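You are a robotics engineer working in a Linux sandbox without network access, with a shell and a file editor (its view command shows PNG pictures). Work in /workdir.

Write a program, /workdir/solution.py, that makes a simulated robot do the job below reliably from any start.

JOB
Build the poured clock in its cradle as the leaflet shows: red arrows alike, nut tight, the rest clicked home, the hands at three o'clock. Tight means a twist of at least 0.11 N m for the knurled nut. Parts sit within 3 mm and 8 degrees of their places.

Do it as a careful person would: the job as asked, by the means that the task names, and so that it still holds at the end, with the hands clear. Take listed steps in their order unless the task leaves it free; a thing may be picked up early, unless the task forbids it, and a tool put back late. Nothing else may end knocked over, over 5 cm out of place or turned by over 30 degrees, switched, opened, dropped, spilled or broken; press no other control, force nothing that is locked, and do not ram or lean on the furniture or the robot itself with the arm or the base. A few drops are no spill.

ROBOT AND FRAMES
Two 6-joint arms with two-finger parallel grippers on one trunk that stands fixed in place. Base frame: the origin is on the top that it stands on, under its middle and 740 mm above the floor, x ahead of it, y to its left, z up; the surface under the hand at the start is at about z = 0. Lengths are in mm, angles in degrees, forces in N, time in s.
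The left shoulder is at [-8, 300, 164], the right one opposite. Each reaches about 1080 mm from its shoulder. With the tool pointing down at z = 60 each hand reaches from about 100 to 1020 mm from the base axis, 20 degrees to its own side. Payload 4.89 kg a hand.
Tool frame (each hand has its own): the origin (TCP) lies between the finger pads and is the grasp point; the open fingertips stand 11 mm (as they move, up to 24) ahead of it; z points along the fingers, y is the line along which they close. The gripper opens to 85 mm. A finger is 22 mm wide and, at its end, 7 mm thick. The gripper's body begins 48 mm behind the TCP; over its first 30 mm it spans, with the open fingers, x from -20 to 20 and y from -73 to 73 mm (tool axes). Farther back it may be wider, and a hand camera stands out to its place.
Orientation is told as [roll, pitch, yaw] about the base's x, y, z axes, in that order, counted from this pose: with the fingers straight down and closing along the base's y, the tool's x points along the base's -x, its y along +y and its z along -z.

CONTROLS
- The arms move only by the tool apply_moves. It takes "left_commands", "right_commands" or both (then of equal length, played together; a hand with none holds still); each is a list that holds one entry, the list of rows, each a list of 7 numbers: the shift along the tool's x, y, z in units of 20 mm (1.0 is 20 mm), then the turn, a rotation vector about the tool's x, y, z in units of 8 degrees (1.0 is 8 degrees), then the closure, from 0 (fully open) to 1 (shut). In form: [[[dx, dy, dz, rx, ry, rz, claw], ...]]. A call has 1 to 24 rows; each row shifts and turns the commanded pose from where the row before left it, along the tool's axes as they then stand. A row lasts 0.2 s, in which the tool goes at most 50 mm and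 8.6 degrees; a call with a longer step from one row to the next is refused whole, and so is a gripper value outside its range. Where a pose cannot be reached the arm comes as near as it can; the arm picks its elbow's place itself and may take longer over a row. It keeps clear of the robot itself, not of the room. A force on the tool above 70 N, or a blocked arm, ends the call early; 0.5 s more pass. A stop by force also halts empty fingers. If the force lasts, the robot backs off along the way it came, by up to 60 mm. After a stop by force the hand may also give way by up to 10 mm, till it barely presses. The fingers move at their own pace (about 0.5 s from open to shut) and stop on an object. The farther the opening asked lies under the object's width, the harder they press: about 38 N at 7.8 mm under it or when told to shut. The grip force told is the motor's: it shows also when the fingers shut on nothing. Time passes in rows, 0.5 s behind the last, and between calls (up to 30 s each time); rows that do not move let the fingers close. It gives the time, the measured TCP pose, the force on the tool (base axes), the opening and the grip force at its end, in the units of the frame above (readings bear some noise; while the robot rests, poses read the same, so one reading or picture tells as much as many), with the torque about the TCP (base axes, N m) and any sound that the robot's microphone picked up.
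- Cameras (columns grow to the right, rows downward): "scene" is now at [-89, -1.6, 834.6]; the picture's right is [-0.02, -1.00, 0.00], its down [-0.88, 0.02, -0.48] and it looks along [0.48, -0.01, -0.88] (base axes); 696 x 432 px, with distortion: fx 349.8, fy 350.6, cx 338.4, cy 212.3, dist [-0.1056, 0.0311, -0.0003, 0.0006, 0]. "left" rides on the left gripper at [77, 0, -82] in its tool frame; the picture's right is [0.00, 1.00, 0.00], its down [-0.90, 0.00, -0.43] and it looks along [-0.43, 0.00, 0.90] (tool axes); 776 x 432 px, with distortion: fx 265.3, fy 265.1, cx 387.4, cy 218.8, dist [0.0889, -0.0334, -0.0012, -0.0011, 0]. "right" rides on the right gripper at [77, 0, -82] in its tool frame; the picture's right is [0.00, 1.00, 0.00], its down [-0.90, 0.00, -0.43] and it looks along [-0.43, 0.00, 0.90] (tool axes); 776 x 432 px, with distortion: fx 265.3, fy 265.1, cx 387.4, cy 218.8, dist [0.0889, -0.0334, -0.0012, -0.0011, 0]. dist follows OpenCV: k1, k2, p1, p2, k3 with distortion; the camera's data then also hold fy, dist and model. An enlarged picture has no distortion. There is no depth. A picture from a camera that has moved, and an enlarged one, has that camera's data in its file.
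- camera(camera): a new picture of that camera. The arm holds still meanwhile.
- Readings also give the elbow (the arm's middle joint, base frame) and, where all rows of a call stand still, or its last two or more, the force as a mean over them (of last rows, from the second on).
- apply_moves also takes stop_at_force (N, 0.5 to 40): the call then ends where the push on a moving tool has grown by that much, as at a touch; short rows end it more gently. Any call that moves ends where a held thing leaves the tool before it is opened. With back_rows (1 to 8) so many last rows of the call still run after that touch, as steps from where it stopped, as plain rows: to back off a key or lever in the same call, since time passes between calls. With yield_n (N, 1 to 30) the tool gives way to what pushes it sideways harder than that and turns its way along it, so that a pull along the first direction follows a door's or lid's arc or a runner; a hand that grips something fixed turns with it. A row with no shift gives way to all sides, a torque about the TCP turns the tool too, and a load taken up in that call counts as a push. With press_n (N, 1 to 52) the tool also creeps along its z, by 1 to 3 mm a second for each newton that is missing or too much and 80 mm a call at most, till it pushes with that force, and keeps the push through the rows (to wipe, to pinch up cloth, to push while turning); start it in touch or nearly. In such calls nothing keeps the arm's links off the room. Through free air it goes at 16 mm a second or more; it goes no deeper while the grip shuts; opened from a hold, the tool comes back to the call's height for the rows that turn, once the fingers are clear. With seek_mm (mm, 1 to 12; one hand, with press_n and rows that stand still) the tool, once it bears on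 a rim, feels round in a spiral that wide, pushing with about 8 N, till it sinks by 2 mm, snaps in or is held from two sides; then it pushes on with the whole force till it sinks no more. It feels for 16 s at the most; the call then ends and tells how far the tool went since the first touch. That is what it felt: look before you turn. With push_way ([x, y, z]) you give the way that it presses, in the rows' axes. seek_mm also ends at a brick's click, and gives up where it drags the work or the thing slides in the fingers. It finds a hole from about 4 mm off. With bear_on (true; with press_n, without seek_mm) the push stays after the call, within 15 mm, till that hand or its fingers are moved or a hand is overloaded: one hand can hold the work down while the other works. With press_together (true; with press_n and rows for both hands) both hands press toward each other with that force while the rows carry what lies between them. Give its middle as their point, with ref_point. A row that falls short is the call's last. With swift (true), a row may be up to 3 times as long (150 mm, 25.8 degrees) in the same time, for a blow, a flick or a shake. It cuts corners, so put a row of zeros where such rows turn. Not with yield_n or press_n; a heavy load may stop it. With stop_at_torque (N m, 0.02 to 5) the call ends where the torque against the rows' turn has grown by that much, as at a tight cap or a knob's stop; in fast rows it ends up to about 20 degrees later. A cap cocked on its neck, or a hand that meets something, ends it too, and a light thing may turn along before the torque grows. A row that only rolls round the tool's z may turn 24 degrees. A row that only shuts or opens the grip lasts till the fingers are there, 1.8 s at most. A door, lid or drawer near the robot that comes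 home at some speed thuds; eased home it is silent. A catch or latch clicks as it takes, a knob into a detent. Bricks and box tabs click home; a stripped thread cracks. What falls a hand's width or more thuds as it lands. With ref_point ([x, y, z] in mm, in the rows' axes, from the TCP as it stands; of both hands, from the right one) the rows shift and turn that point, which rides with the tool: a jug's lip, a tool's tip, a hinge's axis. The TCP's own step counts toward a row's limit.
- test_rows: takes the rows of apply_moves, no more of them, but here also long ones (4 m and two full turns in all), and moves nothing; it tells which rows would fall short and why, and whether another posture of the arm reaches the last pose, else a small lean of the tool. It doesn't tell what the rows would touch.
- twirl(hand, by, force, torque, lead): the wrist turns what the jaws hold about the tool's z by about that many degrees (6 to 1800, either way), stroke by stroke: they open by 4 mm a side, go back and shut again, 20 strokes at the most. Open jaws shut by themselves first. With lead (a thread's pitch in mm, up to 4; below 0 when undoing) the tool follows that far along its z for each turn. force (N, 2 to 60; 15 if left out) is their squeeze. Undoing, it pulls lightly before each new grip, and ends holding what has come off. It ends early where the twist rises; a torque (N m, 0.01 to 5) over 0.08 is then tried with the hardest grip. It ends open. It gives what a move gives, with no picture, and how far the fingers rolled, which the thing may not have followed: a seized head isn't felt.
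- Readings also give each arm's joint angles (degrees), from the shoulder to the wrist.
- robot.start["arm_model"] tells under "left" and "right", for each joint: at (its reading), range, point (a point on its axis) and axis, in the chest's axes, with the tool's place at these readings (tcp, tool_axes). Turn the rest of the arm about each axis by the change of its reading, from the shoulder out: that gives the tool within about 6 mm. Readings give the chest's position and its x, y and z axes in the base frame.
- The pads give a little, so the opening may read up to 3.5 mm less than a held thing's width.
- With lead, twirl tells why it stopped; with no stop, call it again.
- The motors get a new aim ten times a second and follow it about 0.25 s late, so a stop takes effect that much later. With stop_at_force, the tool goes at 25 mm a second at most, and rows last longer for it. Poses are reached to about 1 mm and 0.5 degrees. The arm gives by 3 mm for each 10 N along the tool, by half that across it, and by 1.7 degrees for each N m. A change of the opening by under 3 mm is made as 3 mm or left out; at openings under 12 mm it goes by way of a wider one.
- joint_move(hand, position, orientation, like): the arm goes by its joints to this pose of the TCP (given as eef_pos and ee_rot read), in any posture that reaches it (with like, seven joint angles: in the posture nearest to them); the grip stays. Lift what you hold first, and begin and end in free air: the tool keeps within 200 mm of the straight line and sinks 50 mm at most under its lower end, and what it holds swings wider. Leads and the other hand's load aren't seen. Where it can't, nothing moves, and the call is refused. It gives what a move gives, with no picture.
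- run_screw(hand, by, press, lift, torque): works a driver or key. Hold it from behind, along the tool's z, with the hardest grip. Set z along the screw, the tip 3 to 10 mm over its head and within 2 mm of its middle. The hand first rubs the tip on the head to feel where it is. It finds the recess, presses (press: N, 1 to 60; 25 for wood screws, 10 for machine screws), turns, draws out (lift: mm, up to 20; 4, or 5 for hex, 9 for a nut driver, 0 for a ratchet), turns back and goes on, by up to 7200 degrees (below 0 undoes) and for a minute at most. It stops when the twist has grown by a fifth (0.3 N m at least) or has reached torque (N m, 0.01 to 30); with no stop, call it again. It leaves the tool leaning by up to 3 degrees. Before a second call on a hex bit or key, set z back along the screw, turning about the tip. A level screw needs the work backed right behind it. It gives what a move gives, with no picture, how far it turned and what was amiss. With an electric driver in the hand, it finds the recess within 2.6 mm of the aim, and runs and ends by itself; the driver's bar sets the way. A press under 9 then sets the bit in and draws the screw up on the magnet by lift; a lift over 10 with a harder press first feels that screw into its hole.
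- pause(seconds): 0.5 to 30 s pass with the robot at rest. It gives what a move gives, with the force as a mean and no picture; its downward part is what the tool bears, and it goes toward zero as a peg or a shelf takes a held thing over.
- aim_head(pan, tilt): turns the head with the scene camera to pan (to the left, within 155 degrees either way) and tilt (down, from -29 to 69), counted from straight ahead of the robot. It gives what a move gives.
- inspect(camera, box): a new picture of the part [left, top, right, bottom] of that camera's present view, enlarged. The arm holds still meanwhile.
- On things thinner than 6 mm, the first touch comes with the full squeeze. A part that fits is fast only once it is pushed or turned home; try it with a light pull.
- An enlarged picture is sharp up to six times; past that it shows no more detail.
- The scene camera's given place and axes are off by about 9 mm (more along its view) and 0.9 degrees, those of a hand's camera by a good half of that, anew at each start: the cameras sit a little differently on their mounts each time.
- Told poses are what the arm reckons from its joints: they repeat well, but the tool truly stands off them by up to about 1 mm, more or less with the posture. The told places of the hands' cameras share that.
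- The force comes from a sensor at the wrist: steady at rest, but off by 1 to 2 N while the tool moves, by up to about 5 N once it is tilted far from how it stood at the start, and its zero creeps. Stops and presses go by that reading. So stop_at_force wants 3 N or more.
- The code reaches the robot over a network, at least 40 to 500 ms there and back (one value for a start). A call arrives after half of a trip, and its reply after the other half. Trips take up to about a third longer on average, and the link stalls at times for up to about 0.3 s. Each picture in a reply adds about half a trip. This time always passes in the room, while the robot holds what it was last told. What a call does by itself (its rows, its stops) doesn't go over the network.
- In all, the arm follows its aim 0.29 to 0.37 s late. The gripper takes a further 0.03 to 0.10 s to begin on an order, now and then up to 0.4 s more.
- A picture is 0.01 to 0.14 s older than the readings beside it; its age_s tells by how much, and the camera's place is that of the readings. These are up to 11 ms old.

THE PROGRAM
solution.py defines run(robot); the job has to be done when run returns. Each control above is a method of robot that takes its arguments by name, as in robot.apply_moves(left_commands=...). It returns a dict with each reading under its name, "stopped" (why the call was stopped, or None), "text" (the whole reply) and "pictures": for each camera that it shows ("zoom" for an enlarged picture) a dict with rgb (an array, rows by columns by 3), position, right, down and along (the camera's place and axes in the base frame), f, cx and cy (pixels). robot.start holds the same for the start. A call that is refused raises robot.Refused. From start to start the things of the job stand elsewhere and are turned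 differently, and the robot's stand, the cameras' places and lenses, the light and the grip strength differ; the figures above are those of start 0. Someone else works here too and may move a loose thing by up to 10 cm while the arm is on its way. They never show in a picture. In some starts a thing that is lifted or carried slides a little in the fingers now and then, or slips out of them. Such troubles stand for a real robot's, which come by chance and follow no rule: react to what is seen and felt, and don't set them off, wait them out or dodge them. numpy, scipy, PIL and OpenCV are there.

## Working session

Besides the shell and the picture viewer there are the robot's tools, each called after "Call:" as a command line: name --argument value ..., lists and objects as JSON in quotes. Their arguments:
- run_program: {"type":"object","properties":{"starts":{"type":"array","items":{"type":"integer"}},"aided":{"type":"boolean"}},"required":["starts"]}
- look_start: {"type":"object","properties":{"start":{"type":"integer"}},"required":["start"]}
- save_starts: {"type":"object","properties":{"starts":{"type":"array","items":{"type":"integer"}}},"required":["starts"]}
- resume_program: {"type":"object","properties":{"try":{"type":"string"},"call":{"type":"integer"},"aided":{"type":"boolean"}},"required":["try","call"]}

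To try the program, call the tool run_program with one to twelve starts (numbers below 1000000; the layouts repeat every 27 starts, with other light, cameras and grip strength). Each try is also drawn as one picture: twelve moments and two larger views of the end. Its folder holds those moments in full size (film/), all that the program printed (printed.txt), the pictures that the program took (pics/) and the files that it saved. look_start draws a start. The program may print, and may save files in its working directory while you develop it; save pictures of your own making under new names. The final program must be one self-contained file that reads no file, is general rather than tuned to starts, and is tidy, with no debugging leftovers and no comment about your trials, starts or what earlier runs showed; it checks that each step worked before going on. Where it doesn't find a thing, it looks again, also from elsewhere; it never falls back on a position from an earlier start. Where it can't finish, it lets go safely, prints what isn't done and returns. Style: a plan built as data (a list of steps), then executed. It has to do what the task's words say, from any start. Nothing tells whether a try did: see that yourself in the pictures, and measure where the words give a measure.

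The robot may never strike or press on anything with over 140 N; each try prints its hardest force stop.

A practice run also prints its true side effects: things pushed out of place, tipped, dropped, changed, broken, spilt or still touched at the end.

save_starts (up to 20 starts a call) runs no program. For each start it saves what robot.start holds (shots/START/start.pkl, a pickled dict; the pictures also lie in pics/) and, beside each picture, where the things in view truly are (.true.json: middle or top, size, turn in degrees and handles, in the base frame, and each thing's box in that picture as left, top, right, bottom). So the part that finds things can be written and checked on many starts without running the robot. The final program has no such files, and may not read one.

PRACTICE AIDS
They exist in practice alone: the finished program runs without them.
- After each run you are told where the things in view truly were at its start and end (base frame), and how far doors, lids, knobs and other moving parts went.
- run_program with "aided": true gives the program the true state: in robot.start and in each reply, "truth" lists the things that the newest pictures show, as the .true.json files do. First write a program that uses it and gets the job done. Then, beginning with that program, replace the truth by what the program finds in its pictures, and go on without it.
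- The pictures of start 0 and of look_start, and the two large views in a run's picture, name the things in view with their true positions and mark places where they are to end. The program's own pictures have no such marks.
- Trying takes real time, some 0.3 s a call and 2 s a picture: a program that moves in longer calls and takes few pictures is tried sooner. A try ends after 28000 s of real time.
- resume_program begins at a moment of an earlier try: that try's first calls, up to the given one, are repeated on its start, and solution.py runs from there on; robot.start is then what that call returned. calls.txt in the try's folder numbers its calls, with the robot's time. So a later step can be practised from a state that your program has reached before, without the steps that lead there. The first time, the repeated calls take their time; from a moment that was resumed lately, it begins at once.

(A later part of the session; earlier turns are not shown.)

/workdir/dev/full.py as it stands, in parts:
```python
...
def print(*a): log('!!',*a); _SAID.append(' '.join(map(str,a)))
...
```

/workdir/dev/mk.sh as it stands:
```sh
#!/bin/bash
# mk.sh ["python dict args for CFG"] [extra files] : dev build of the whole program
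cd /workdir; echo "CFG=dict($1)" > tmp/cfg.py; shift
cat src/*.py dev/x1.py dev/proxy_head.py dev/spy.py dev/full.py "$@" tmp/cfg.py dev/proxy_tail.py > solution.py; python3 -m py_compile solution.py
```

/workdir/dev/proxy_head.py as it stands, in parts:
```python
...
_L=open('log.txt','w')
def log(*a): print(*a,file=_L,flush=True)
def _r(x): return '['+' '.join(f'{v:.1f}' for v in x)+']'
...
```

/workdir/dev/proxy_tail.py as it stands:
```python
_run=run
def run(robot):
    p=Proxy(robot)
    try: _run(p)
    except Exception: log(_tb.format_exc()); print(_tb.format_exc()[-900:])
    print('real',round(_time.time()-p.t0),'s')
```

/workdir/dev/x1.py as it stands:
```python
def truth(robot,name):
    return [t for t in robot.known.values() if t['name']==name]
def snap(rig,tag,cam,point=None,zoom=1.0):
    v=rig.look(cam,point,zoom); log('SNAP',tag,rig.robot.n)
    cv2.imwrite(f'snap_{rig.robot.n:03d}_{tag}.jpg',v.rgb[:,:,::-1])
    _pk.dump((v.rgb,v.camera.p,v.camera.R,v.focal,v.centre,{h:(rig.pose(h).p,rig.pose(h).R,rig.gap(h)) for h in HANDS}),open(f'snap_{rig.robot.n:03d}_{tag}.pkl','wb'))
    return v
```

```bash
cd /workdir; cat src/30_view.py src/32_fit.py src/33_outline.py src/34_find.py
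```

```text
# ---------------------------------------------------------------- pictures

@dataclass
class View:
    """A picture with its camera; the camera's axes are right, down and along."""

    rgb: np.ndarray
    camera: Pose
    focal: np.ndarray
    centre: np.ndarray
    dist: np.ndarray

    @classmethod
    def of(cls, picture):
        axes = Rotation.from_matrix(np.array([picture[k] for k in ("right", "down", "along")]).T).as_matrix()
        return cls(np.asarray(picture["rgb"]), Pose(np.array(picture["position"], float), axes),
                   vec(picture["f"], picture.get("fy", picture["f"])), vec(picture["cx"], picture["cy"]),
                   np.array(picture.get("dist", np.zeros(5)), float))

    def mounted(self, correction):
        return replace(self, camera=Pose(self.camera.to_base(correction.p), self.camera.R @ correction.R))

    def project(self, points):
        local = self.camera.to_local(points)
        depth = np.maximum(local[..., 2], 1e-3)
        x, y = local[..., 0] / depth, local[..., 1] / depth
        if self.dist.any():
            k1, k2, p1, p2, k3 = self.dist
            r = np.minimum(x * x + y * y, 3.0)
            gain = 1 + r * (k1 + r * (k2 + r * k3))
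            x, y = x * gain + 2 * p1 * x * y + p2 * (r + 2 * x * x), y * gain + p1 * (r + 2 * y * y) + 2 * p2 * x * y
        return np.stack([x, y], -1) * self.focal + self.centre

    def shows(self, points, margin=2):
        uv = self.project(points)
        return ((uv >= margin) & (uv <= vec(*self.rgb.shape[1::-1]) - 1 - margin)).all(-1)

    def on_level(self, point, z):
        """Where the line of sight through a point meets another height."""
        ray = point - self.camera.p
        return self.camera.p + ray * (z - self.camera.p[2]) / ray[..., 2:]

    def sample(self, points):
        uv = self.project(points).astype(np.float32)
        return cv2.remap(self.rgb, uv[..., 0], uv[..., 1], cv2.INTER_LINEAR, borderMode=cv2.BORDER_REPLICATE)


class Plan:
    """A picture redrawn on a plane: rows run along the frame's x, columns along its y."""

    def __init__(self, view, frame, half, step):
        self.frame, self.step = frame, step
        self.half = np.round(np.broadcast_to(half, 2) / step).astype(int)
        rows, cols = np.mgrid[:2 * self.half[0] + 1, :2 * self.half[1] + 1]
        self.points = self.point(rows, cols)
        self.seen = view.shows(self.points)
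        self.rgb = view.sample(self.points).astype(np.float32)

    def point(self, row, col):
        x, y = (row - self.half[0]) * self.step, (col - self.half[1]) * self.step
        return self.frame.to_base(np.stack([x, y, np.zeros_like(x)], -1))

    def pixel(self, points):
        return self.frame.to_local(points)[..., :2] / self.step + self.half


# ---------------------------------------------------------------- measuring in pictures

def shades(rgb):
    """Logarithmic brightness, so that contrast does not depend on the light."""
    return np.log(np.asarray(rgb, np.float32) + 6.0)


def light(rgb):
    """Brightness in proportion to the light, in which blur leaves an edge where it is."""
    return (np.asarray(rgb, np.float32) / 255) ** 2


def tones_of(rgb):
    """Brightness, yellowness and redness, weighted so that a step in each tells about as much."""
    red, green, blue = np.moveaxis(np.log(cv2.GaussianBlur(np.asarray(rgb, np.float32), (0, 0), 0.9) + 25), -1, 0)
    return np.stack([0.3 * (green + blue), 1.5 * (red - blue), 1.5 * (red - green)], -1)


def disc_mean(image, radius, hole=0.0):
    reach = np.arange(-np.ceil(radius), np.ceil(radius) + 1)
    distance = np.hypot(*np.meshgrid(reach, reach))
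    kernel = np.clip(radius + 0.5 - distance, 0, 1) * (np.clip(distance - hole + 0.5, 0, 1) if hole else 1)
    return cv2.filter2D(image, -1, (kernel / kernel.sum()).astype(np.float32), borderType=cv2.BORDER_REPLICATE)


def round_edges(plan, image, radius):
    """For each place, how much of a circle round it gets brighter outwards (1 all of it, -1 the reverse)."""
    image = cv2.GaussianBlur(image, (0, 0), 0.8)
    slopes = np.gradient(image / plan.step)
    length = np.hypot(*slopes) + 0.04
    reach = np.arange(-np.ceil(radius / plan.step) - 2, np.ceil(radius / plan.step) + 3)
    offsets = np.meshgrid(reach, reach, indexing="ij")
    distance = np.hypot(*offsets) + 1e-6
    ring = np.clip(1.2 - np.abs(distance - radius / plan.step), 0, 1)
    return plan.seen * sum(cv2.filter2D(slope / length, -1, (ring * offset / distance / ring.sum()).astype(np.float32))
                           for slope, offset in zip(slopes, offsets))


def match_pattern(plan, response, pattern, yaws):
    """The pose at which a pattern of points gathers most of a response, and the mean that it gathers."""
    best = (-np.inf, None)
    for yaw in yaws:
        total = np.zeros_like(response)
        for dx, dy, _ in pattern @ turn(UP, yaw).T / plan.step:
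            total += cv2.warpAffine(response, np.float32([[1, 0, -dy], [0, 1, -dx]]), response.shape[::-1])
        peak = np.unravel_index(total.argmax(), total.shape)
        if total[peak] > best[0]:
            best = (total[peak], Pose(plan.point(*peak), plan.frame.R @ turn(UP, yaw)))
    return best[1], best[0] / len(pattern)


def fit_circle(view, frame, radius, sign, reach, tone=lambda rgb: light(rgb).mean(-1)):
    """Centre and radius of a circular edge in a frame's plane, and the share of it that shows.

    The tone rises outwards where sign is 1 and falls where it is -1.
    """
    rays = circle(1.0, 48) @ frame.R.T
    centre, share = frame.p, 0.0
    for span in (reach, reach / 2):
        steps = np.linspace(radius - span, radius + span, 41)
        points = centre + rays[:, None] * steps[:, None]
        slope = sign * np.diff(cv2.GaussianBlur(tone(view.sample(points)), (0, 0), 1.5, sigmaY=0.6), axis=1)
        peak = slope.max(1, keepdims=True)
        weight = np.clip(slope - 0.6 * peak, 0, None) * (np.abs(np.arange(40) - slope.argmax(1)[:, None]) < 7) + 1e-9
        found = weight @ (steps[1:] + steps[:-1]) / 2 / weight.sum(1)
        good = view.shows(points).all(1) & (peak[:, 0] > max(0.2 * np.median(peak), 0))
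        if good.sum() < 12:
            return centre, radius, 0.0
        terms = np.column_stack([rays @ frame.R[:, :2], np.ones(48)])[good]
        fit = least_squares(lambda x: terms @ x - found[good], vec(0, 0, radius), loss="cauchy", f_scale=reach / 12)
        centre, radius, share = centre + frame.R[:, :2] @ fit.x[:2], fit.x[2], np.sum(np.abs(fit.fun) < reach / 6) / 48
    return centre, radius, share


def peak_near(plan, response, point, reach):
    near = np.linalg.norm(plan.points - point, axis=-1) < reach
    return plan.points[np.unravel_index(np.where(near, response, -np.inf).argmax(), response.shape)]


class Patch:
    """The part of a picture round a point, redrawn at a set scale (mm a pixel), with the edges in it."""

    def __init__(self, view, point, reach, scale):
        along = unit(point - view.camera.p)
        right = unit(np.cross(view.camera.R[:, 1], along))
        axes = np.stack([right, np.cross(along, right), along], 1)
        half = int(reach / scale)
        x, y = np.meshgrid(*[np.arange(-half, half + 1) * scale] * 2)
        points = Pose(point, axes).to_base(np.stack([x, y, 0 * x], -1))
        focal = norm(point - view.camera.p) / scale
        self.view = View(view.sample(points), Pose(view.camera.p, axes), vec(focal, focal), vec(half, half), np.zeros(5))
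        self.scale, self.seen = scale, view.shows(points)
        tones = tones_of(self.view.rgb)
        dy, dx = np.gradient(tones, axis=(0, 1))
        self.tensor = np.stack([dx * dx, dx * dy, dy * dy], -1).sum(2) * self.seen[..., None]
        self.floor = 0.012 + 2.5 * np.sqrt(np.median(self.tensor[..., 0] + self.tensor[..., 2]))
        self.gold = float(np.mean(tones[np.hypot(x, y) < 10, 1] > 0.85))
        self.figure = self.unlike_ground(tones, np.hypot(x, y) / reach)

    @staticmethod
    def unlike_ground(tones, radius):
        """From 0 to 1: how much each pixel differs from the colours round the patch's rim, shade apart."""
        ground = tones[radius > 0.85]
        change = tones[:, :, None] - ground[::len(ground) // 80]
        change[..., 0] = np.maximum(change[..., 0], 0) + np.maximum(-change[..., 0] - 0.4, 0)
        distance = np.sqrt(np.partition(np.einsum("...i,...i", change, change), 3, axis=-1)[..., 3])
        return np.clip(distance / max(0.8 * np.percentile(distance[radius < 0.6], 85), 0.08), 0, 1).astype(np.float32)

    @staticmethod
    def at(image, pixels):
        pixels = pixels.astype(np.float32)
        return cv2.remap(image, pixels[..., 0], pixels[..., 1], cv2.INTER_LINEAR)

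    def edge(self, pixels, normals):
        """How strong an edge runs across the normals at these pixels."""
        xx, xy, yy = np.moveaxis(self.at(self.tensor, pixels), -1, 0)
        x, y = normals[:, 0, None], normals[:, 1, None]
        across = np.maximum(xx * x * x + 2 * xy * x * y + yy * y * y, 0)
        return np.maximum(np.sqrt(across) - 1.2 * np.sqrt(np.maximum(xx + yy - across, 0)), 0)

    def contrast(self, pixels, normals):
        """From -1 to 1: whether the figure lies inside these pixels and the ground outside."""
        step = normals[:, None] * (0.35 / self.scale + 1.5)
        return self.at(self.figure, pixels - step) - self.at(self.figure, pixels + step)

    def support(self, pixels, normals, outer):
        """Up to 1: how well the picture bears out an edge at these pixels."""
        edge = self.edge(pixels, normals)
        edge = edge / (edge + self.floor)
        return np.where(outer[:, None], 0.6 * edge + 0.4 * self.contrast(pixels, normals), edge)


def outline(kind, pose, view, spacing):
    """The edges that a camera sees of a part: points in its frame, normals in the picture, which are its outline."""
    hulls, points, normals = [], [], []
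    for piece in kind.pieces:
        pixels = view.project(pose.to_base(piece)).astype(np.float32)
        order = cv2.convexHull(pixels, returnPoints=False)[:, 0]
        corners, sides = pixels[order], np.roll(pixels[order], -1, 0) - pixels[order]
        lengths = np.linalg.norm(sides, axis=1) + 1e-6
        outward = sides[:, ::-1] * [1, -1] / lengths[:, None]
        ends = np.cumsum(lengths)
        at = np.arange(spacing / 2, ends[-1], spacing)
        side = np.searchsorted(ends, at)
        share = ((ends[side] - at) / lengths[side])[:, None]
        hulls.append((outward, (outward * corners).sum(1)))
        points.append(piece[order][side] * share + piece[np.roll(order, -1)][side] * (1 - share))
        normals.append(outward[side])
    for i in range(len(points)):
        pixels = view.project(pose.to_base(points[i]))
        bare = np.ones(len(pixels), bool)
        for outward, limit in hulls[:i] + hulls[i + 1:]:
            bare &= (pixels @ outward.T - limit).max(1) > 0.8
        points[i], normals[i] = points[i][bare], normals[i][bare]
    outer = sum(map(len, points))
    for radius, z, facing in kind.rims:
        if facing * unit(pose.to_local(view.camera.p))[2] > 0.35:
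            size = radius * view.focal[0] / norm(pose.p - view.camera.p)
            ring = circle(radius, max(8, int(4 * size / spacing))) + z * UP
            pixels = view.project(pose.to_base(ring))
            sides = np.roll(pixels, -1, 0) - np.roll(pixels, 1, 0)
            points.append(ring)
            normals.append(sides[:, ::-1] * [1, -1] / np.linalg.norm(sides, axis=1, keepdims=True))
    return np.concatenate(points), np.concatenate(normals), np.arange(sum(map(len, points))) < outer


def resting(kind, tilt, yaw, spot):
    """The pose of a part that is tilted towards yaw and has its middle over a spot of a surface."""
    axes = turn(UP, yaw) @ turn(heading(90), tilt)
    middle = axes @ kind.middle
    return Pose(spot - at_height(middle, (kind.points @ axes.T)[:, 2].min()), axes)


def yaws_of(kind, tilt):
    if tilt % 180:
        return range(0, 360, 15)
    return range(0, 360 // kind.symmetry, 4) if kind.symmetry else [0]


def slide_to_fit(kind, pose, patch, reach):
    """Slides a part over its surface to where its outline fits a patch best; gives the fit and the pose."""
    points, normals, outer = outline(kind, pose, patch.view, 4.0)
    steps = np.arange(-int(reach / patch.scale), int(reach / patch.scale) + 1, 1.5)
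    shifts = np.stack(np.meshgrid(steps, steps), -1).reshape(-1, 2)
    scores = patch.support(patch.view.project(pose.to_base(points))[:, None] + shifts, normals, outer).mean(0)
    middle, camera = pose.to_base(kind.middle), patch.view.camera
    aside = camera.R[:, :2] @ shifts[scores.argmax()] * camera.to_local(middle)[2] / patch.view.focal[0]
    return scores.max(), pose.shifted(patch.view.on_level(middle + aside, middle[2]) - middle)


def refine(kind, pose, patches, slack):
    """Draws a part's outline onto the edges of the patches; slack tells how far (mm, degrees) the pose may be off."""
    middle = pose.to_base(kind.middle)

    def moved(x):
        return pose.turned(Rotation.from_rotvec(x[3:], degrees=True).as_matrix(), middle).shifted(x[:3])

    x = np.zeros(6)
    for reach in (5.0, 3.5, 2.5):
        terms, steps = [], np.arange(-reach, reach + 0.1, 0.5)
        for patch in patches:
            points, normals, outer = outline(kind, moved(x), patch.view, 3.0)
            pixels = patch.view.project(moved(x).to_base(points))
            across = pixels[:, None] + normals[:, None] * steps[:, None]
            strength = patch.edge(across, normals)
            strength[outer] *= np.clip(patch.contrast(across, normals)[outer], 0, 1) + 0.1
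            weight = (strength * np.exp(-0.5 * (steps / reach) ** 2)) ** 6 + 1e-30
            best = strength.max(1)
            terms.append((patch.view, points, normals, pixels + normals * (weight @ steps / weight.sum(1))[:, None],
                          best / (best + patch.floor)))

        def misfit(x):
            now = moved(x)
            edges = np.concatenate([((view.project(now.to_base(points)) - goals) * normals).sum(1) * trust
                                    for view, points, normals, goals, trust in terms])
            return np.concatenate([np.sign(edges) * np.sqrt(0.3 * np.log1p((edges / 0.7) ** 2)), x / slack])

        x = least_squares(misfit, x, max_nfev=6, x_scale=[1, 1, 1, 5, 5, 5]).x
    return fit_of(kind, moved(x), patches), moved(x)


def fit_of(kind, pose, patches):
    scores = []
    for patch in patches:
        points, normals, outer = outline(kind, pose, patch.view, 3.0)
        pixels = patch.view.project(pose.to_base(points))[:, None] + normals[:, None] * vec(-0.7, 0, 0.7)[:, None]
        scores.append(patch.support(pixels, normals, outer).max(1).mean())
    return float(np.mean(scores))


# ---------------------------------------------------------------- finding the fixtures

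def rack_in(view, around, half, step):
    """Rough pose of the rack's top from its grid of holes, and the places where the holes show."""
    plan = Plan(view, around, half, step)
    response = round_edges(plan, shades(plan.rgb).mean(-1), RACK_HOLE_RADIUS)
    rack, score = match_pattern(plan, cv2.dilate(response, np.ones((5, 5))), RACK_HOLES, range(-20, 21, 2))
    if score < 0.55:
        return None, []
    return rack, [peak_near(plan, response, hole, 7) for hole in rack.to_base(RACK_HOLES)]


def rack_sighting(view, rack):
    """The rack's holes that a picture shows clearly: their places on the rack and in the picture."""
    found, holes = rack_in(view, rack, (85, 105), 0.7)
    if found is None:
        return None
    fits = [fit_circle(view, Pose(hole, found.R), RACK_HOLE_RADIUS, 1, 1.6) for hole in holes]
    clear = [i for i, (_, radius, share) in enumerate(fits) if share > 0.7 and abs(radius - RACK_HOLE_RADIUS) < 0.6]
    if len(clear) < 7:
        return None
    return RACK_HOLES[clear], view.project(np.array([fits[i][0] for i in clear]))


def adjust_mounts(sightings, rack):
    """Solves for how the hand cameras truly sit, and for the rack's pose, from sightings of its holes."""
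    def mounts(x):
        return {h: Pose(m[:3], Rotation.from_rotvec(m[3:], degrees=True).as_matrix())
                for h, m in zip(HANDS, x[:12].reshape(2, 6))}

    def misfit(x):
        placed, mount, slack = flat_pose(x[12:15], x[15]), mounts(x), x[16:].reshape(-1, 3)
        errors = [x[:12] / np.tile([4, 4, 7, 0.45, 0.45, 0.45], 2), [(x[14] - RACK_TOP) / 0.5], x[16:] / 0.3]
        for (hand, view, holes, pixels), shift in zip(sightings, slack):
            errors.append((view.mounted(mount[hand]).project(placed.to_base(holes) + shift) - pixels).ravel() / 0.25)
        return np.concatenate(errors)

    fit = least_squares(misfit, np.r_[np.zeros(12), rack.p, rack.yaw, np.zeros(3 * len(sightings))], loss="soft_l1")
    if np.median(np.abs(fit.fun)) > 1.5:
        raise Trouble("the views of the rack do not agree")
    return mounts(fit.x), flat_pose(fit.x[12:15], fit.x[15])


def redness(rgb):
    tone = shades(rgb)
    return tone[..., 0] - np.maximum(tone[..., 1], tone[..., 2])


def ring_tone(rgb):
    return shades(rgb)[..., 0]


def face_in(view, around, half, step=1.0):
    """Rough pose of the face's top from its ring of sockets, up to a twelfth of a turn."""
    plan = Plan(view, around, half, step)
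    tone = ring_tone(plan.rgb)
    response = np.minimum(-round_edges(plan, tone, RING_RADIUS), round_edges(plan, tone, SOCKET_RADIUS) + 0.3)
    face, score = match_pattern(plan, cv2.dilate(np.clip(response, 0, 1), np.ones((3, 3))), SOCKETS, np.arange(-15, 15, 1.5))
    return face if score > 0.25 else None


def face_from_rings(views, face, level=True):
    """Refines the face's pose on the white rings that the pictures show; tells how many it used."""
    seen = []
    for view in views:
        plan = Plan(view, face, 95, 0.6)
        response = -round_edges(plan, ring_tone(plan.rgb), RING_RADIUS)
        for socket in SOCKETS:
            start = Pose(peak_near(plan, response, face.to_base(socket), 5), face.R)
            centre, radius, share = fit_circle(view, start, RING_RADIUS, -1, 1.3, lambda rgb: light(rgb)[..., 0])
            if share > 0.6 and abs(radius - RING_RADIUS) < 0.5:
                seen.append((view, socket, view.project(centre)))
    if len(seen) < 3:
        return face, 0

    def moved(x):
        return Pose(face.p + x[:3], Rotation.from_rotvec(x[3:], degrees=True).as_matrix() @ face.R)

    def misfit(x):
        pose = moved(x)
        slack = vec(50, 50, 0.4, 0.2, 0.2, 50) if level else vec(50, 50, 5, 3, 3, 50)
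        return np.concatenate([x / slack] + [(view.project(pose.to_base(socket)) - pixel) / 0.5 for view, socket, pixel in seen])

    fit = least_squares(misfit, np.zeros(6), loss="soft_l1")
    return moved(fit.x), len(seen)


def by_arrow(view, face):
    """The face's pose turned so that its x runs along the red arrow, or None if the arrow does not show."""
    inside = vec([50, 0, 0], [54, 0, 0], [58, 0, 0], [62, 0, 0], [50, 4, 0], [50, -4, 0], [54, 3, 0], [54, -3, 0])
    poses = [Pose(face.p, face.R @ turn(UP, angle)) for angle in range(0, 360, 30)]
    points = np.array([pose.to_base(inside) for pose in poses])
    red = np.median(redness(view.sample(points)) * view.shows(points), axis=1)
    order = np.argsort(-red)
    return poses[order[0]] if red[order[0]] > 0.1 and red[order[0]] > red[order[1]] + 0.1 else None
```

```bash
cd /workdir; cat src/35_spot.py; python3 - <<'E'
import re
p='dev/proxy_head.py'; s=open(p).read()
s=s.replace("def log(*a): print(*a,file=_L,flush=True)","def log(*a): _L.write(' '.join(map(str,a))+'\\n'); _L.flush()")
open(p,'w').write(s)
E
dev/mk.sh "stop=9" && echo ok
```

```text
def blueness(rgb):
    tone = shades(rgb)
    return tone[..., 2] - tone[..., 0]


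def cradle_in(view, around, half, step=3.0):
    """Rough centre of the cradle: a bluish plate with a pale nest in it and the pale table round it."""
    plan = Plan(view, around, half, step)
    tone = blueness(plan.rgb)
    response = disc_mean(tone, 98 / step, 60 / step) - np.maximum(disc_mean(tone, 24 / step), disc_mean(tone, 125 / step, 110 / step))
    return plan.points[np.unravel_index(response.argmax(), response.shape)] if response.max() > 0.15 else None


def cradle_from(view, around):
    """The cradle's pose from the rim of its plate and its red arrow, or None."""
    centre = cradle_in(view, flat_pose(around, 0), 170)
    if centre is None:
        return None
    for reach in (24, 4):
        centre, radius, share = fit_circle(view, flat_pose(centre, 0), PLATE_RADIUS, -1, reach, blueness)
    plan = Plan(view, flat_pose(centre, 0), 105, 0.5)
    red = cv2.GaussianBlur(redness(plan.rgb), (0, 0), 1) * (np.abs(np.linalg.norm(plan.points - centre, axis=-1) - 86) < 16)
    arrow = plan.points[red > 0.65 * red.max()]
    if share < 0.55 or abs(radius - PLATE_RADIUS) > 1.5 or len(arrow) < 400 or arrow.std(0).max() > 9:
        return None
    return flat_pose(at_height(centre, 0), bearing(arrow.mean(0) - centre))


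# ---------------------------------------------------------------- finding the loose parts

LEAST_FIT = {SMALL: 0.42, HOUR_HAND: 0.38, MINUTE_HAND: 0.38, MOVEMENT: 0.42, WASHER: 0.66}


def covered(plan, view, solids, margin):
    """Where solids stand in front of a plan's plane."""
    mask = np.zeros(plan.seen.shape, np.uint8)
    for solid in solids:
        corners = solid.corners
        corners[:, 2] = np.minimum(corners[:, 2], view.camera.p[2] - 20)
        pixels = plan.pixel(view.on_level(corners, plan.frame.p[2]))[:, ::-1]
        cv2.fillConvexPoly(mask, cv2.convexHull(pixels.round().astype(np.int32)), 1)
    return cv2.distanceTransform(1 - mask, cv2.DIST_L2, 3) <= margin / plan.step


def standing_out(tones):
    """From 0 to 1: how much each place differs from nearly all of a ring round it, as a part does and an edge does not."""
    distances = []
    for dx, dy, _ in circle(15, 24):
        shifted = cv2.warpAffine(tones, np.float32([[1, 0, dx], [0, 1, dy]]), tones.shape[1::-1], borderMode=cv2.BORDER_REPLICATE)
        distances.append(((tones - shifted) ** 2).sum(-1))
    return cv2.medianBlur(np.minimum(np.sqrt(np.partition(distances, 4, axis=0)[4]), 0.3), 5) / 0.3


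@dataclass
class Blob:
    """Something that may be a part: where its line of sight passes, what it could be, and along which way it lies."""

    point: np.ndarray
    kinds: list
    yaws: list = None


class Sweep:
    """A picture of the table searched for places that have the size and the colour of a part."""

    def __init__(self, view, centre, walls, stands):
        self.view = view
        self.plan = Plan(view, flat_pose(at_height(centre, centre[2] + 8), 0), 260, 1.2)
        self.free = (cv2.erode(self.plan.seen.astype(np.uint8), np.ones((7, 7))) > 0) & ~covered(self.plan, view, walls, 2)
        self.tones = tones_of(self.plan.rgb)
        bare = self.free & ~covered(self.plan, view, stands, 5)
        bright, yellow, red = np.moveaxis(self.tones - np.median(self.tones[bare if bare.any() else self.plan.seen], 0), -1, 0)
        self.black = np.float32((bright < -0.18) & (yellow < -0.3))
        pale = (yellow > -0.9) & (bright > -0.5) & ((yellow < -0.18) & (red < -0.02) | (bright > 0.12))
        self.unusual = standing_out(self.tones) * (pale | (yellow > 0.3))

    def peak(self, response, least):
        cell = np.unravel_index(response.argmax(), response.shape)
        return cell if response[cell] > least else None

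    def misses(self, thing):
        """Whether a part's place is in plain sight and empty."""
        spot = self.view.on_level(thing.middle, self.plan.frame.p[2])
        near = np.linalg.norm(self.plan.points - spot, axis=-1) < min(thing.kind.reach, 20)
        signs = self.black if thing.kind is MOVEMENT else self.unusual
        return apart(spot, self.plan.frame.p) < 200 and self.free[near].all() and signs[near].mean() < 0.15

    def hide(self, solids):
        self.free &= ~covered(self.plan, self.view, solids, 3)

    def blobs(self):
        """Yields, for one place after the other, the blobs that it could belong to."""
        boxes = disc_mean(self.black * self.free, 22, 6) - disc_mean(self.black, 50, 42)
        while (cell := self.peak(boxes, 0.5)) is not None:
            yield [Blob(self.plan.points[cell], [MOVEMENT])]
            boxes *= self.away_from(cell) > 60
        untried = np.ones(self.free.shape, bool)
        while (cell := self.peak(untried * self.strength(), 0.5)) is not None:
            yield self.long_blob(cell) + [Blob(self.plan.points[cell], SMALL_KINDS)]
            untried &= self.away_from(cell) > 14

    def away_from(self, cell):
        return np.linalg.norm(self.plan.points - self.plan.points[cell], axis=-1)

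    def strength(self):
        unusual = np.float32(self.unusual * self.free)
        return disc_mean(unusual, 4.5) + 0.1 * disc_mean(unusual, 8)

    def long_blob(self, cell):
        """The pale stretch that a place belongs to, if it is as long and as narrow as a hand of the clock."""
        near = self.away_from(cell) < 7
        alike = np.linalg.norm(self.tones - np.percentile(self.tones[near], (80, 30, 30), axis=0).diagonal(), axis=-1) < 0.25
        labels = cv2.connectedComponents(alike.astype(np.uint8))[1]
        points = self.plan.points[labels == np.bincount(labels[near], alike[near]).argmax()]
        axes = np.linalg.eigh(np.cov(points.T, bias=True))[1].T
        along = points @ axes[2]
        if not 50 < np.ptp(along) < 105 or np.ptp(points @ axes[1]) > 26:
            return []
        yaws = bearing(axes[2]) + np.add.outer((0, 180), np.arange(-6, 7, 3)).ravel()
        return [Blob(points[[along.argmin(), along.argmax()]].mean(0), [HOUR_HAND, MINUTE_HAND], yaws)]


def supported(room, kind, pose, view):
    """The poses along a part's line of sight in which it rests on a floor."""
    middle, points = pose.to_base(kind.middle), pose.to_base(kind.points)
    foot, poses = points[:, 2].min(), []
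    for floor in room.floors:
        shift = view.on_level(middle, middle[2] + floor.top - foot) - middle
        low = points[points[:, 2] < foot + 1] + shift
        low = np.concatenate([low, (low + low.mean(0)) / 2, [low.mean(0)]])
        if floor.distance(low).min() < 1.5 and clearance(room.floors, points + shift).min() > -3:
            if not any(abs(other.p[2] - pose.p[2] - shift[2]) < 0.1 for other in poses):
                poses.append(pose.shifted(shift))
    return poses


def identify(room, views, blob):
    """The part that fits a blob best in pictures from one or more places; None if no part fits well."""
    spot = views[0].on_level(blob.point, room.level(blob.point) + 6) - 6 * UP
    reach = max(kind.reach for kind in blob.kinds) + 11
    scale = max(1.0, reach / 36)
    rough = [Patch(view, spot + 6 * UP, reach + 4 * i, 0.5 * scale) for i, view in enumerate(views)]
    gold = max(patch.gold for patch in rough)
    guesses = []
    for kind in blob.kinds:
        if kind.colour == "gold" and gold < 0.04 or kind.colour == "silver" and gold > 0.25:
            continue
        for tilt in kind.tilts:
            yaws = yaws_of(kind, tilt) if blob.yaws is None else blob.yaws
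            fits = [slide_to_fit(kind, resting(kind, tilt, yaw, spot), rough[0], 8 * scale ** 2) for yaw in yaws]
            for _, pose in sorted(fits, key=lambda fit: -fit[0])[:3]:
                guesses += [(fit_of(kind, on, rough) - unlikeliness(kind, tilt), kind, tilt, on)
                            for on in supported(room, kind, pose, views[0])]
    guesses = sorted(guesses, key=lambda guess: -guess[0])[:6]
    things = []
    for _, kind, tilt, pose in guesses:
        fine = [Patch(view, pose.to_base(kind.middle), reach - 3, 0.28 * scale) for view in views]
        fit, pose = refine(kind, pose, fine, slack_of(kind, tilt, len(views)))
        thing = Thing(kind, pose, fit - unlikeliness(kind, tilt) / len(views), len(views) > 1)
        if abs(thing.tilt - tilt) < 20 and any(in_plain_sight(room, thing, view) and right_length(thing, view) for view in views):
            things.append(thing)
    best = max(things, key=lambda thing: thing.fit, default=None)
    return best if best and best.fit > LEAST_FIT.get(best.kind, 0.62) else None


def in_plain_sight(room, thing, view):
    """Whether a picture shows all of a part, and not the red arrow or a stand's edge that looks like a washer."""
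    edge_on = thing.kind is WASHER and unit(thing.pose.to_local(view.camera.p))[2] < 0.5
    arrow = redness(view.sample(thing.middle[None, None])).max() > 0.7
    return view.shows(thing.pose.to_base(thing.kind.points)).all() and not (edge_on or arrow or room.hides(view, thing.middle))


def right_length(thing, view):
    """Whether a blade ends where it should: only that of the minute hand goes on to 65 mm from the hub."""
    if thing.kind not in (HOUR_HAND, MINUTE_HAND):
        return True
    line = thing.pose.to_base(np.outer(np.arange(30, 65), heading(0)) + 2 * UP)
    tones = tones_of(view.sample(line[None]))[0]
    return view.shows(line).all() and (norm(tones[:10].mean(0) - tones[-10:].mean(0)) < 0.2) == (thing.kind is MINUTE_HAND)


def unlikeliness(kind, tilt):
    """What is taken off the fit of an attitude in which a part seldom comes to rest."""
    return 0.0 if tilt == kind.tilts[0] or kind is WASHER else 0.07 if tilt % 90 else 0.04


def slack_of(kind, tilt, views):
    leaning = 8 if tilt % 90 else 4 if kind.symmetry == 1 and views > 1 else 1
    return vec(5, 5, 0.3 if leaning == 1 else 1, leaning, leaning, 30)


ok
```

Call:
run_program --starts '[0]' --aided true

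```text
start 0: the program ran to its end; ended at 7 s after 7 calls; force stops 0; side effects: none; picture: runs/024_start0/film.png
truly, at the start (base frame, mm): clock movement middle [157.0, 144.0, 28.0], turned -74.0 degrees; poured clock face middle [344.0, 283.0, 65.0], turned -11.0 degrees; dial washer middle [360.0, -265.0, 14.0], turned -90.0 degrees; knurled nut middle [352.0, -312.0, 4.0], turned -61.0 degrees; large hour marker middle [408.0, -332.0, 8.0], turned -133.0 degrees; large hour marker middle [106.0, 6.0, 8.0], turned 92.0 degrees; large hour marker middle [109.0, -186.0, 8.0], turned -10.0 degrees; large hour marker middle [306.0, -119.0, 8.0], turned 106.0 degrees; small hour marker middle [52.0, -119.0, 7.0], turned -35.0 degrees; small hour marker middle [297.0, -48.0, 16.0], turned -110.0 degrees; small hour marker middle [158.0, -154.0, 7.0], turned -91.0 degrees; small hour marker middle [191.0, -95.0, 7.0], turned 126.0 degrees; small hour marker middle [362.0, -397.0, 7.0], turned 146.0 degrees; small hour marker middle [461.0, -187.0, 7.0], turned -142.0 degrees; small hour marker middle [457.0, -31.0, 7.0], turned 172.0 degrees; small hour marker middle [306.0, -367.0, 7.0], turned 0.0 degrees
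truly, at the end (base frame, mm): clock movement middle [157.0, 144.0, 28.0], turned -74.0 degrees; poured clock face middle [344.0, 283.0, 65.0], turned -11.0 degrees; dial washer middle [360.0, -265.0, 14.0], turned -90.0 degrees; knurled nut middle [352.0, -312.0, 4.0], turned -61.0 degrees; large hour marker middle [408.0, -332.0, 8.0], turned -133.0 degrees; large hour marker middle [106.0, 6.0, 8.0], turned 92.0 degrees; large hour marker middle [109.0, -186.0, 8.0], turned -10.0 degrees; large hour marker middle [306.0, -119.0, 8.0], turned 106.0 degrees; small hour marker middle [52.0, -119.0, 7.0], turned -35.0 degrees; small hour marker middle [297.0, -48.0, 16.0], turned -110.0 degrees; small hour marker middle [158.0, -154.0, 7.0], turned -91.0 degrees; small hour marker middle [191.0, -95.0, 7.0], turned 126.0 degrees; small hour marker middle [362.0, -397.0, 7.0], turned 146.0 degrees; small hour marker middle [461.0, -187.0, 7.0], turned -142.0 degrees; small hour marker middle [457.0, -31.0, 7.0], turned 172.0 degrees; small hour marker middle [306.0, -367.0, 7.0], turned 0.0 degrees


    if not carry_out(b,PLAN[i]): _SAID.append(f'GAVE UP at {i}'); break
           ~~~~~~~~~^^^^^^^^^^^
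  File "solution.py", line 2234, in carry_out
    step.action(builder, *step.arguments)
    ~~~~~~~~~~~^^^^^^^^^^^^^^^^^^^^^^^^^^
  File "solution.py", line 2060, in look_round
    self.scout.find_fixtures()
    ~~~~~~~~~~~~~~~~~~~~~~~~^^
  File "solution.py", line 1318, in find_fixtures
    centre = cradle_in(view, at_height(rack.to_base(vec(30, 230, 0)), PLATE_TOP), 90)
  File "solution.py", line 894, in cradle_in
    plan = Plan(view, around, half, step)
  File "solution.py", line 548, in __init__
    self.points = self.point(rows, cols)
                  ~~~~~~~~~~^^^^^^^^^^^^
  File "solution.py", line 554, in point
    return self.frame.to_base(np.stack([x, y, np.zeros_like(x)], -1))
           ^^^^^^^^^^^^^^^^^^
AttributeError: 'numpy.ndarray' object has no attribute 'to_base'

real 6 s
```

```bash
cd /workdir; sed -i 's|centre = cradle_in(view, at_height(rack.to_base(vec(30, 230, 0)), PLATE_TOP), 90)|centre = cradle_in(view, flat_pose(at_height(rack.to_base(vec(30, 230, 0)), PLATE_TOP), 0), 90)|' src/45_scout.py; python3 -m pyflakes --version; python3 -m pylint --version; dev/mk.sh "stop=9" && echo ok
```

```text
ok
python3.13: No module named pyflakes
python3.13: No module named pylint
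```

Call:
run_program --starts '[0]'

```text
start 0: the program ran to its end; ended at 751 s after 456 calls; force stops 0; side effects: none; picture: runs/025_start0/film.png
truly, at the start (base frame, mm): clock movement middle [157.0, 144.0, 28.0], turned -74.0 degrees; poured clock face middle [344.0, 283.0, 65.0], turned -11.0 degrees; dial washer middle [360.0, -265.0, 14.0], turned -90.0 degrees; knurled nut middle [352.0, -312.0, 4.0], turned -61.0 degrees; large hour marker middle [408.0, -332.0, 8.0], turned -133.0 degrees; large hour marker middle [106.0, 6.0, 8.0], turned 92.0 degrees; large hour marker middle [109.0, -186.0, 8.0], turned -10.0 degrees; large hour marker middle [306.0, -119.0, 8.0], turned 106.0 degrees; small hour marker middle [52.0, -119.0, 7.0], turned -35.0 degrees; small hour marker middle [297.0, -48.0, 16.0], turned -110.0 degrees; small hour marker middle [158.0, -154.0, 7.0], turned -91.0 degrees; small hour marker middle [191.0, -95.0, 7.0], turned 126.0 degrees; small hour marker middle [362.0, -397.0, 7.0], turned 146.0 degrees; small hour marker middle [461.0, -187.0, 7.0], turned -142.0 degrees; small hour marker middle [457.0, -31.0, 7.0], turned 172.0 degrees; small hour marker middle [306.0, -367.0, 7.0], turned 0.0 degrees
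truly, at the end (base frame, mm): clock movement middle [311.0, 10.0, 72.0], turned 0.0 degrees; poured clock face middle [311.0, 9.0, 64.0], turned -92.0 degrees; dial washer middle [310.0, 10.0, 70.0], turned -91.0 degrees; knurled nut middle [311.0, 10.0, 76.0], turned -61.0 degrees; large hour marker middle [314.0, 89.0, 70.0], turned -128.0 degrees; large hour marker middle [308.0, -71.0, 70.0], turned 137.0 degrees; large hour marker middle [109.0, -186.0, 8.0], turned -10.0 degrees; large hour marker middle [306.0, -119.0, 8.0], turned 106.0 degrees; small hour marker middle [52.0, -119.0, 7.0], turned -35.0 degrees; small hour marker middle [131.0, -68.0, 7.0], turned 61.0 degrees; small hour marker middle [158.0, -154.0, 7.0], turned -91.0 degrees; small hour marker middle [191.0, -95.0, 7.0], turned 126.0 degrees; small hour marker middle [362.0, -397.0, 7.0], turned 146.0 degrees; small hour marker middle [461.0, -187.0, 7.0], turned -142.0 degrees; small hour marker middle [457.0, -31.0, 7.0], turned 172.0 degrees; small hour marker middle [306.0, -367.0, 7.0], turned 0.0 degrees
DONE
real 791 s
```

```bash
cd /workdir; grep -E '^(STEP|>>|<<|!!)' runs/025_start0/log.txt | cut -c1-150; ls runs/025_start0
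```

```text
STEP 0 0 find the cradle, the rack, the face and the loose parts real0
>> find_face 
<< find_face [343.7 284.2 69.0] 78.7 7s
STEP 1 165 move aside what the face would cover real169
>> examine small marker [296.9 -46.7 15.5] t90 b71 fit0.68
<< examine small marker [296.7 -47.4 15.8] t90 b70 fit0.57 8s
>> set_aside small marker [296.7 -47.4 15.8] t90 b70 fit0.57
>> still_there 
<< still_there True 1s
>> grasp right small marker [296.7 -47.4 15.8] t90 b70 fit0.57 w15.3 gap24 skew3.2 lean0 held[-1.3 -2.0 21.1] at[298.1 -46.9 36.8]
>> put_down right
<< set_aside True 24s
STEP 2 228 lay the movement in the nest real250
>> examine movement [155.7 145.0 27.8] t2 b16 fit0.85
<< examine movement [156.1 144.3 27.1] t2 b16 fit0.70 16s
>> still_there 
<< still_there False 1s
>> examine movement [156.1 144.3 27.1] t2 b16 fit0.70
<< examine movement [156.0 144.3 27.2] t2 b17 fit0.70 10s
>> grasp left movement [156.1 144.3 27.1] t2 b16 fit0.70 w56.0 gap65 skew0.0 lean0 held[-4.1 0.0 22.6] at[152.3 143.8 21.5]
>> insert 
<< insert [309.3 10.7 44.0] 24s
STEP 3 269 lay the face on it, red arrows alike real311
>> find_face 
<< find_face [343.6 284.0 69.0] 78.7 3s
>> find_face 
<< find_face [309.8 10.1 69.0] -0.4 5s
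STEP 4 301 put the washer on the shaft real350
>> examine washer [359.4 -264.5 13.6] t1 b-0 fit0.85
<< examine washer [359.7 -264.5 14.2] t1 b0 fit0.89 15s
>> still_there 
<< still_there True 1s
>> grasp right washer [359.7 -264.5 14.2] t1 b0 fit0.89 w24.0 gap33 skew0.0 lean0 held[0.0 0.0 20.8] at[359.7 -264.5 33.4]
>> insert 
<< insert [309.8 10.1 69.0] 8s
STEP 5 328 screw the nut tight real385
>> examine nut [351.2 -310.9 4.0] t0 b-42 fit0.89
<< examine nut [351.8 -311.2 4.2] t0 b-12 fit0.87 10s
>> still_there 
<< still_there True 1s
>> grasp right nut [351.8 -311.2 4.2] t0 b-12 fit0.87 w19.6 gap29 skew0.0 lean0 held[-0.0 0.0 25.4] at[351.8 -311.2 25.6]
>> insert 
<< insert [309.8 10.1 78.0] 7s
>> feel_top 
<< feel_top 5.9 4s
>> feel_top 
<< feel_top 3.2 6s
>> feel_top 
<< feel_top 0.4 7s
STEP 6 386 check that the face has kept its place real634
>> find_face 
<< find_face [309.3 10.0 69.1] -0.9 3s
STEP 7 389 click large marker 1 of 4 home real637
>> examine large marker [106.4 7.0 8.2] t0 b-5 fit0.90
<< examine large marker [105.7 6.1 8.2] t0 b15 fit0.92 6s
>> still_there 
<< still_there True 1s
>> grasp left large marker [105.7 6.1 8.2] t0 b15 fit0.92 w18.0 gap27 skew0.0 lean12 held[-7.8 0.0 27.3] at[104.3 7.5 35.3]
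>> insert 
<< insert [308.1 -70.0 69.1] 20s
>> feel_top 
<< feel_top 0.8 4s
STEP 8 420 click large marker 2 of 4 home real727
>> examine large marker [406.9 -331.0 8.2] t1 b7 fit0.86
<< examine large marker [407.5 -331.1 8.1] t1 b-6 fit0.89 10s
>> still_there 
<< still_there True 1s
>> grasp right large marker [407.5 -331.1 8.1] t1 b-6 fit0.89 w18.0 gap27 skew0.0 lean0 held[0.0 0.0 26.6] at[407.5 -331.1 33.4]
>> insert 
<< insert [310.5 89.9 69.2] 16s
>> feel_top 
<< feel_top 1.0 4s
calls.pkl
calls.txt
cp_0.pkl
cp_165.pkl
cp_228.pkl
cp_269.pkl
cp_301.pkl
cp_328.pkl
cp_386.pkl
cp_389.pkl
cp_420.pkl
cp_451.pkl
film
film.png
ident.pkl
log.txt
pics
printed.txt
snap_454_end.jpg
snap_454_end.pkl
solution.py
```

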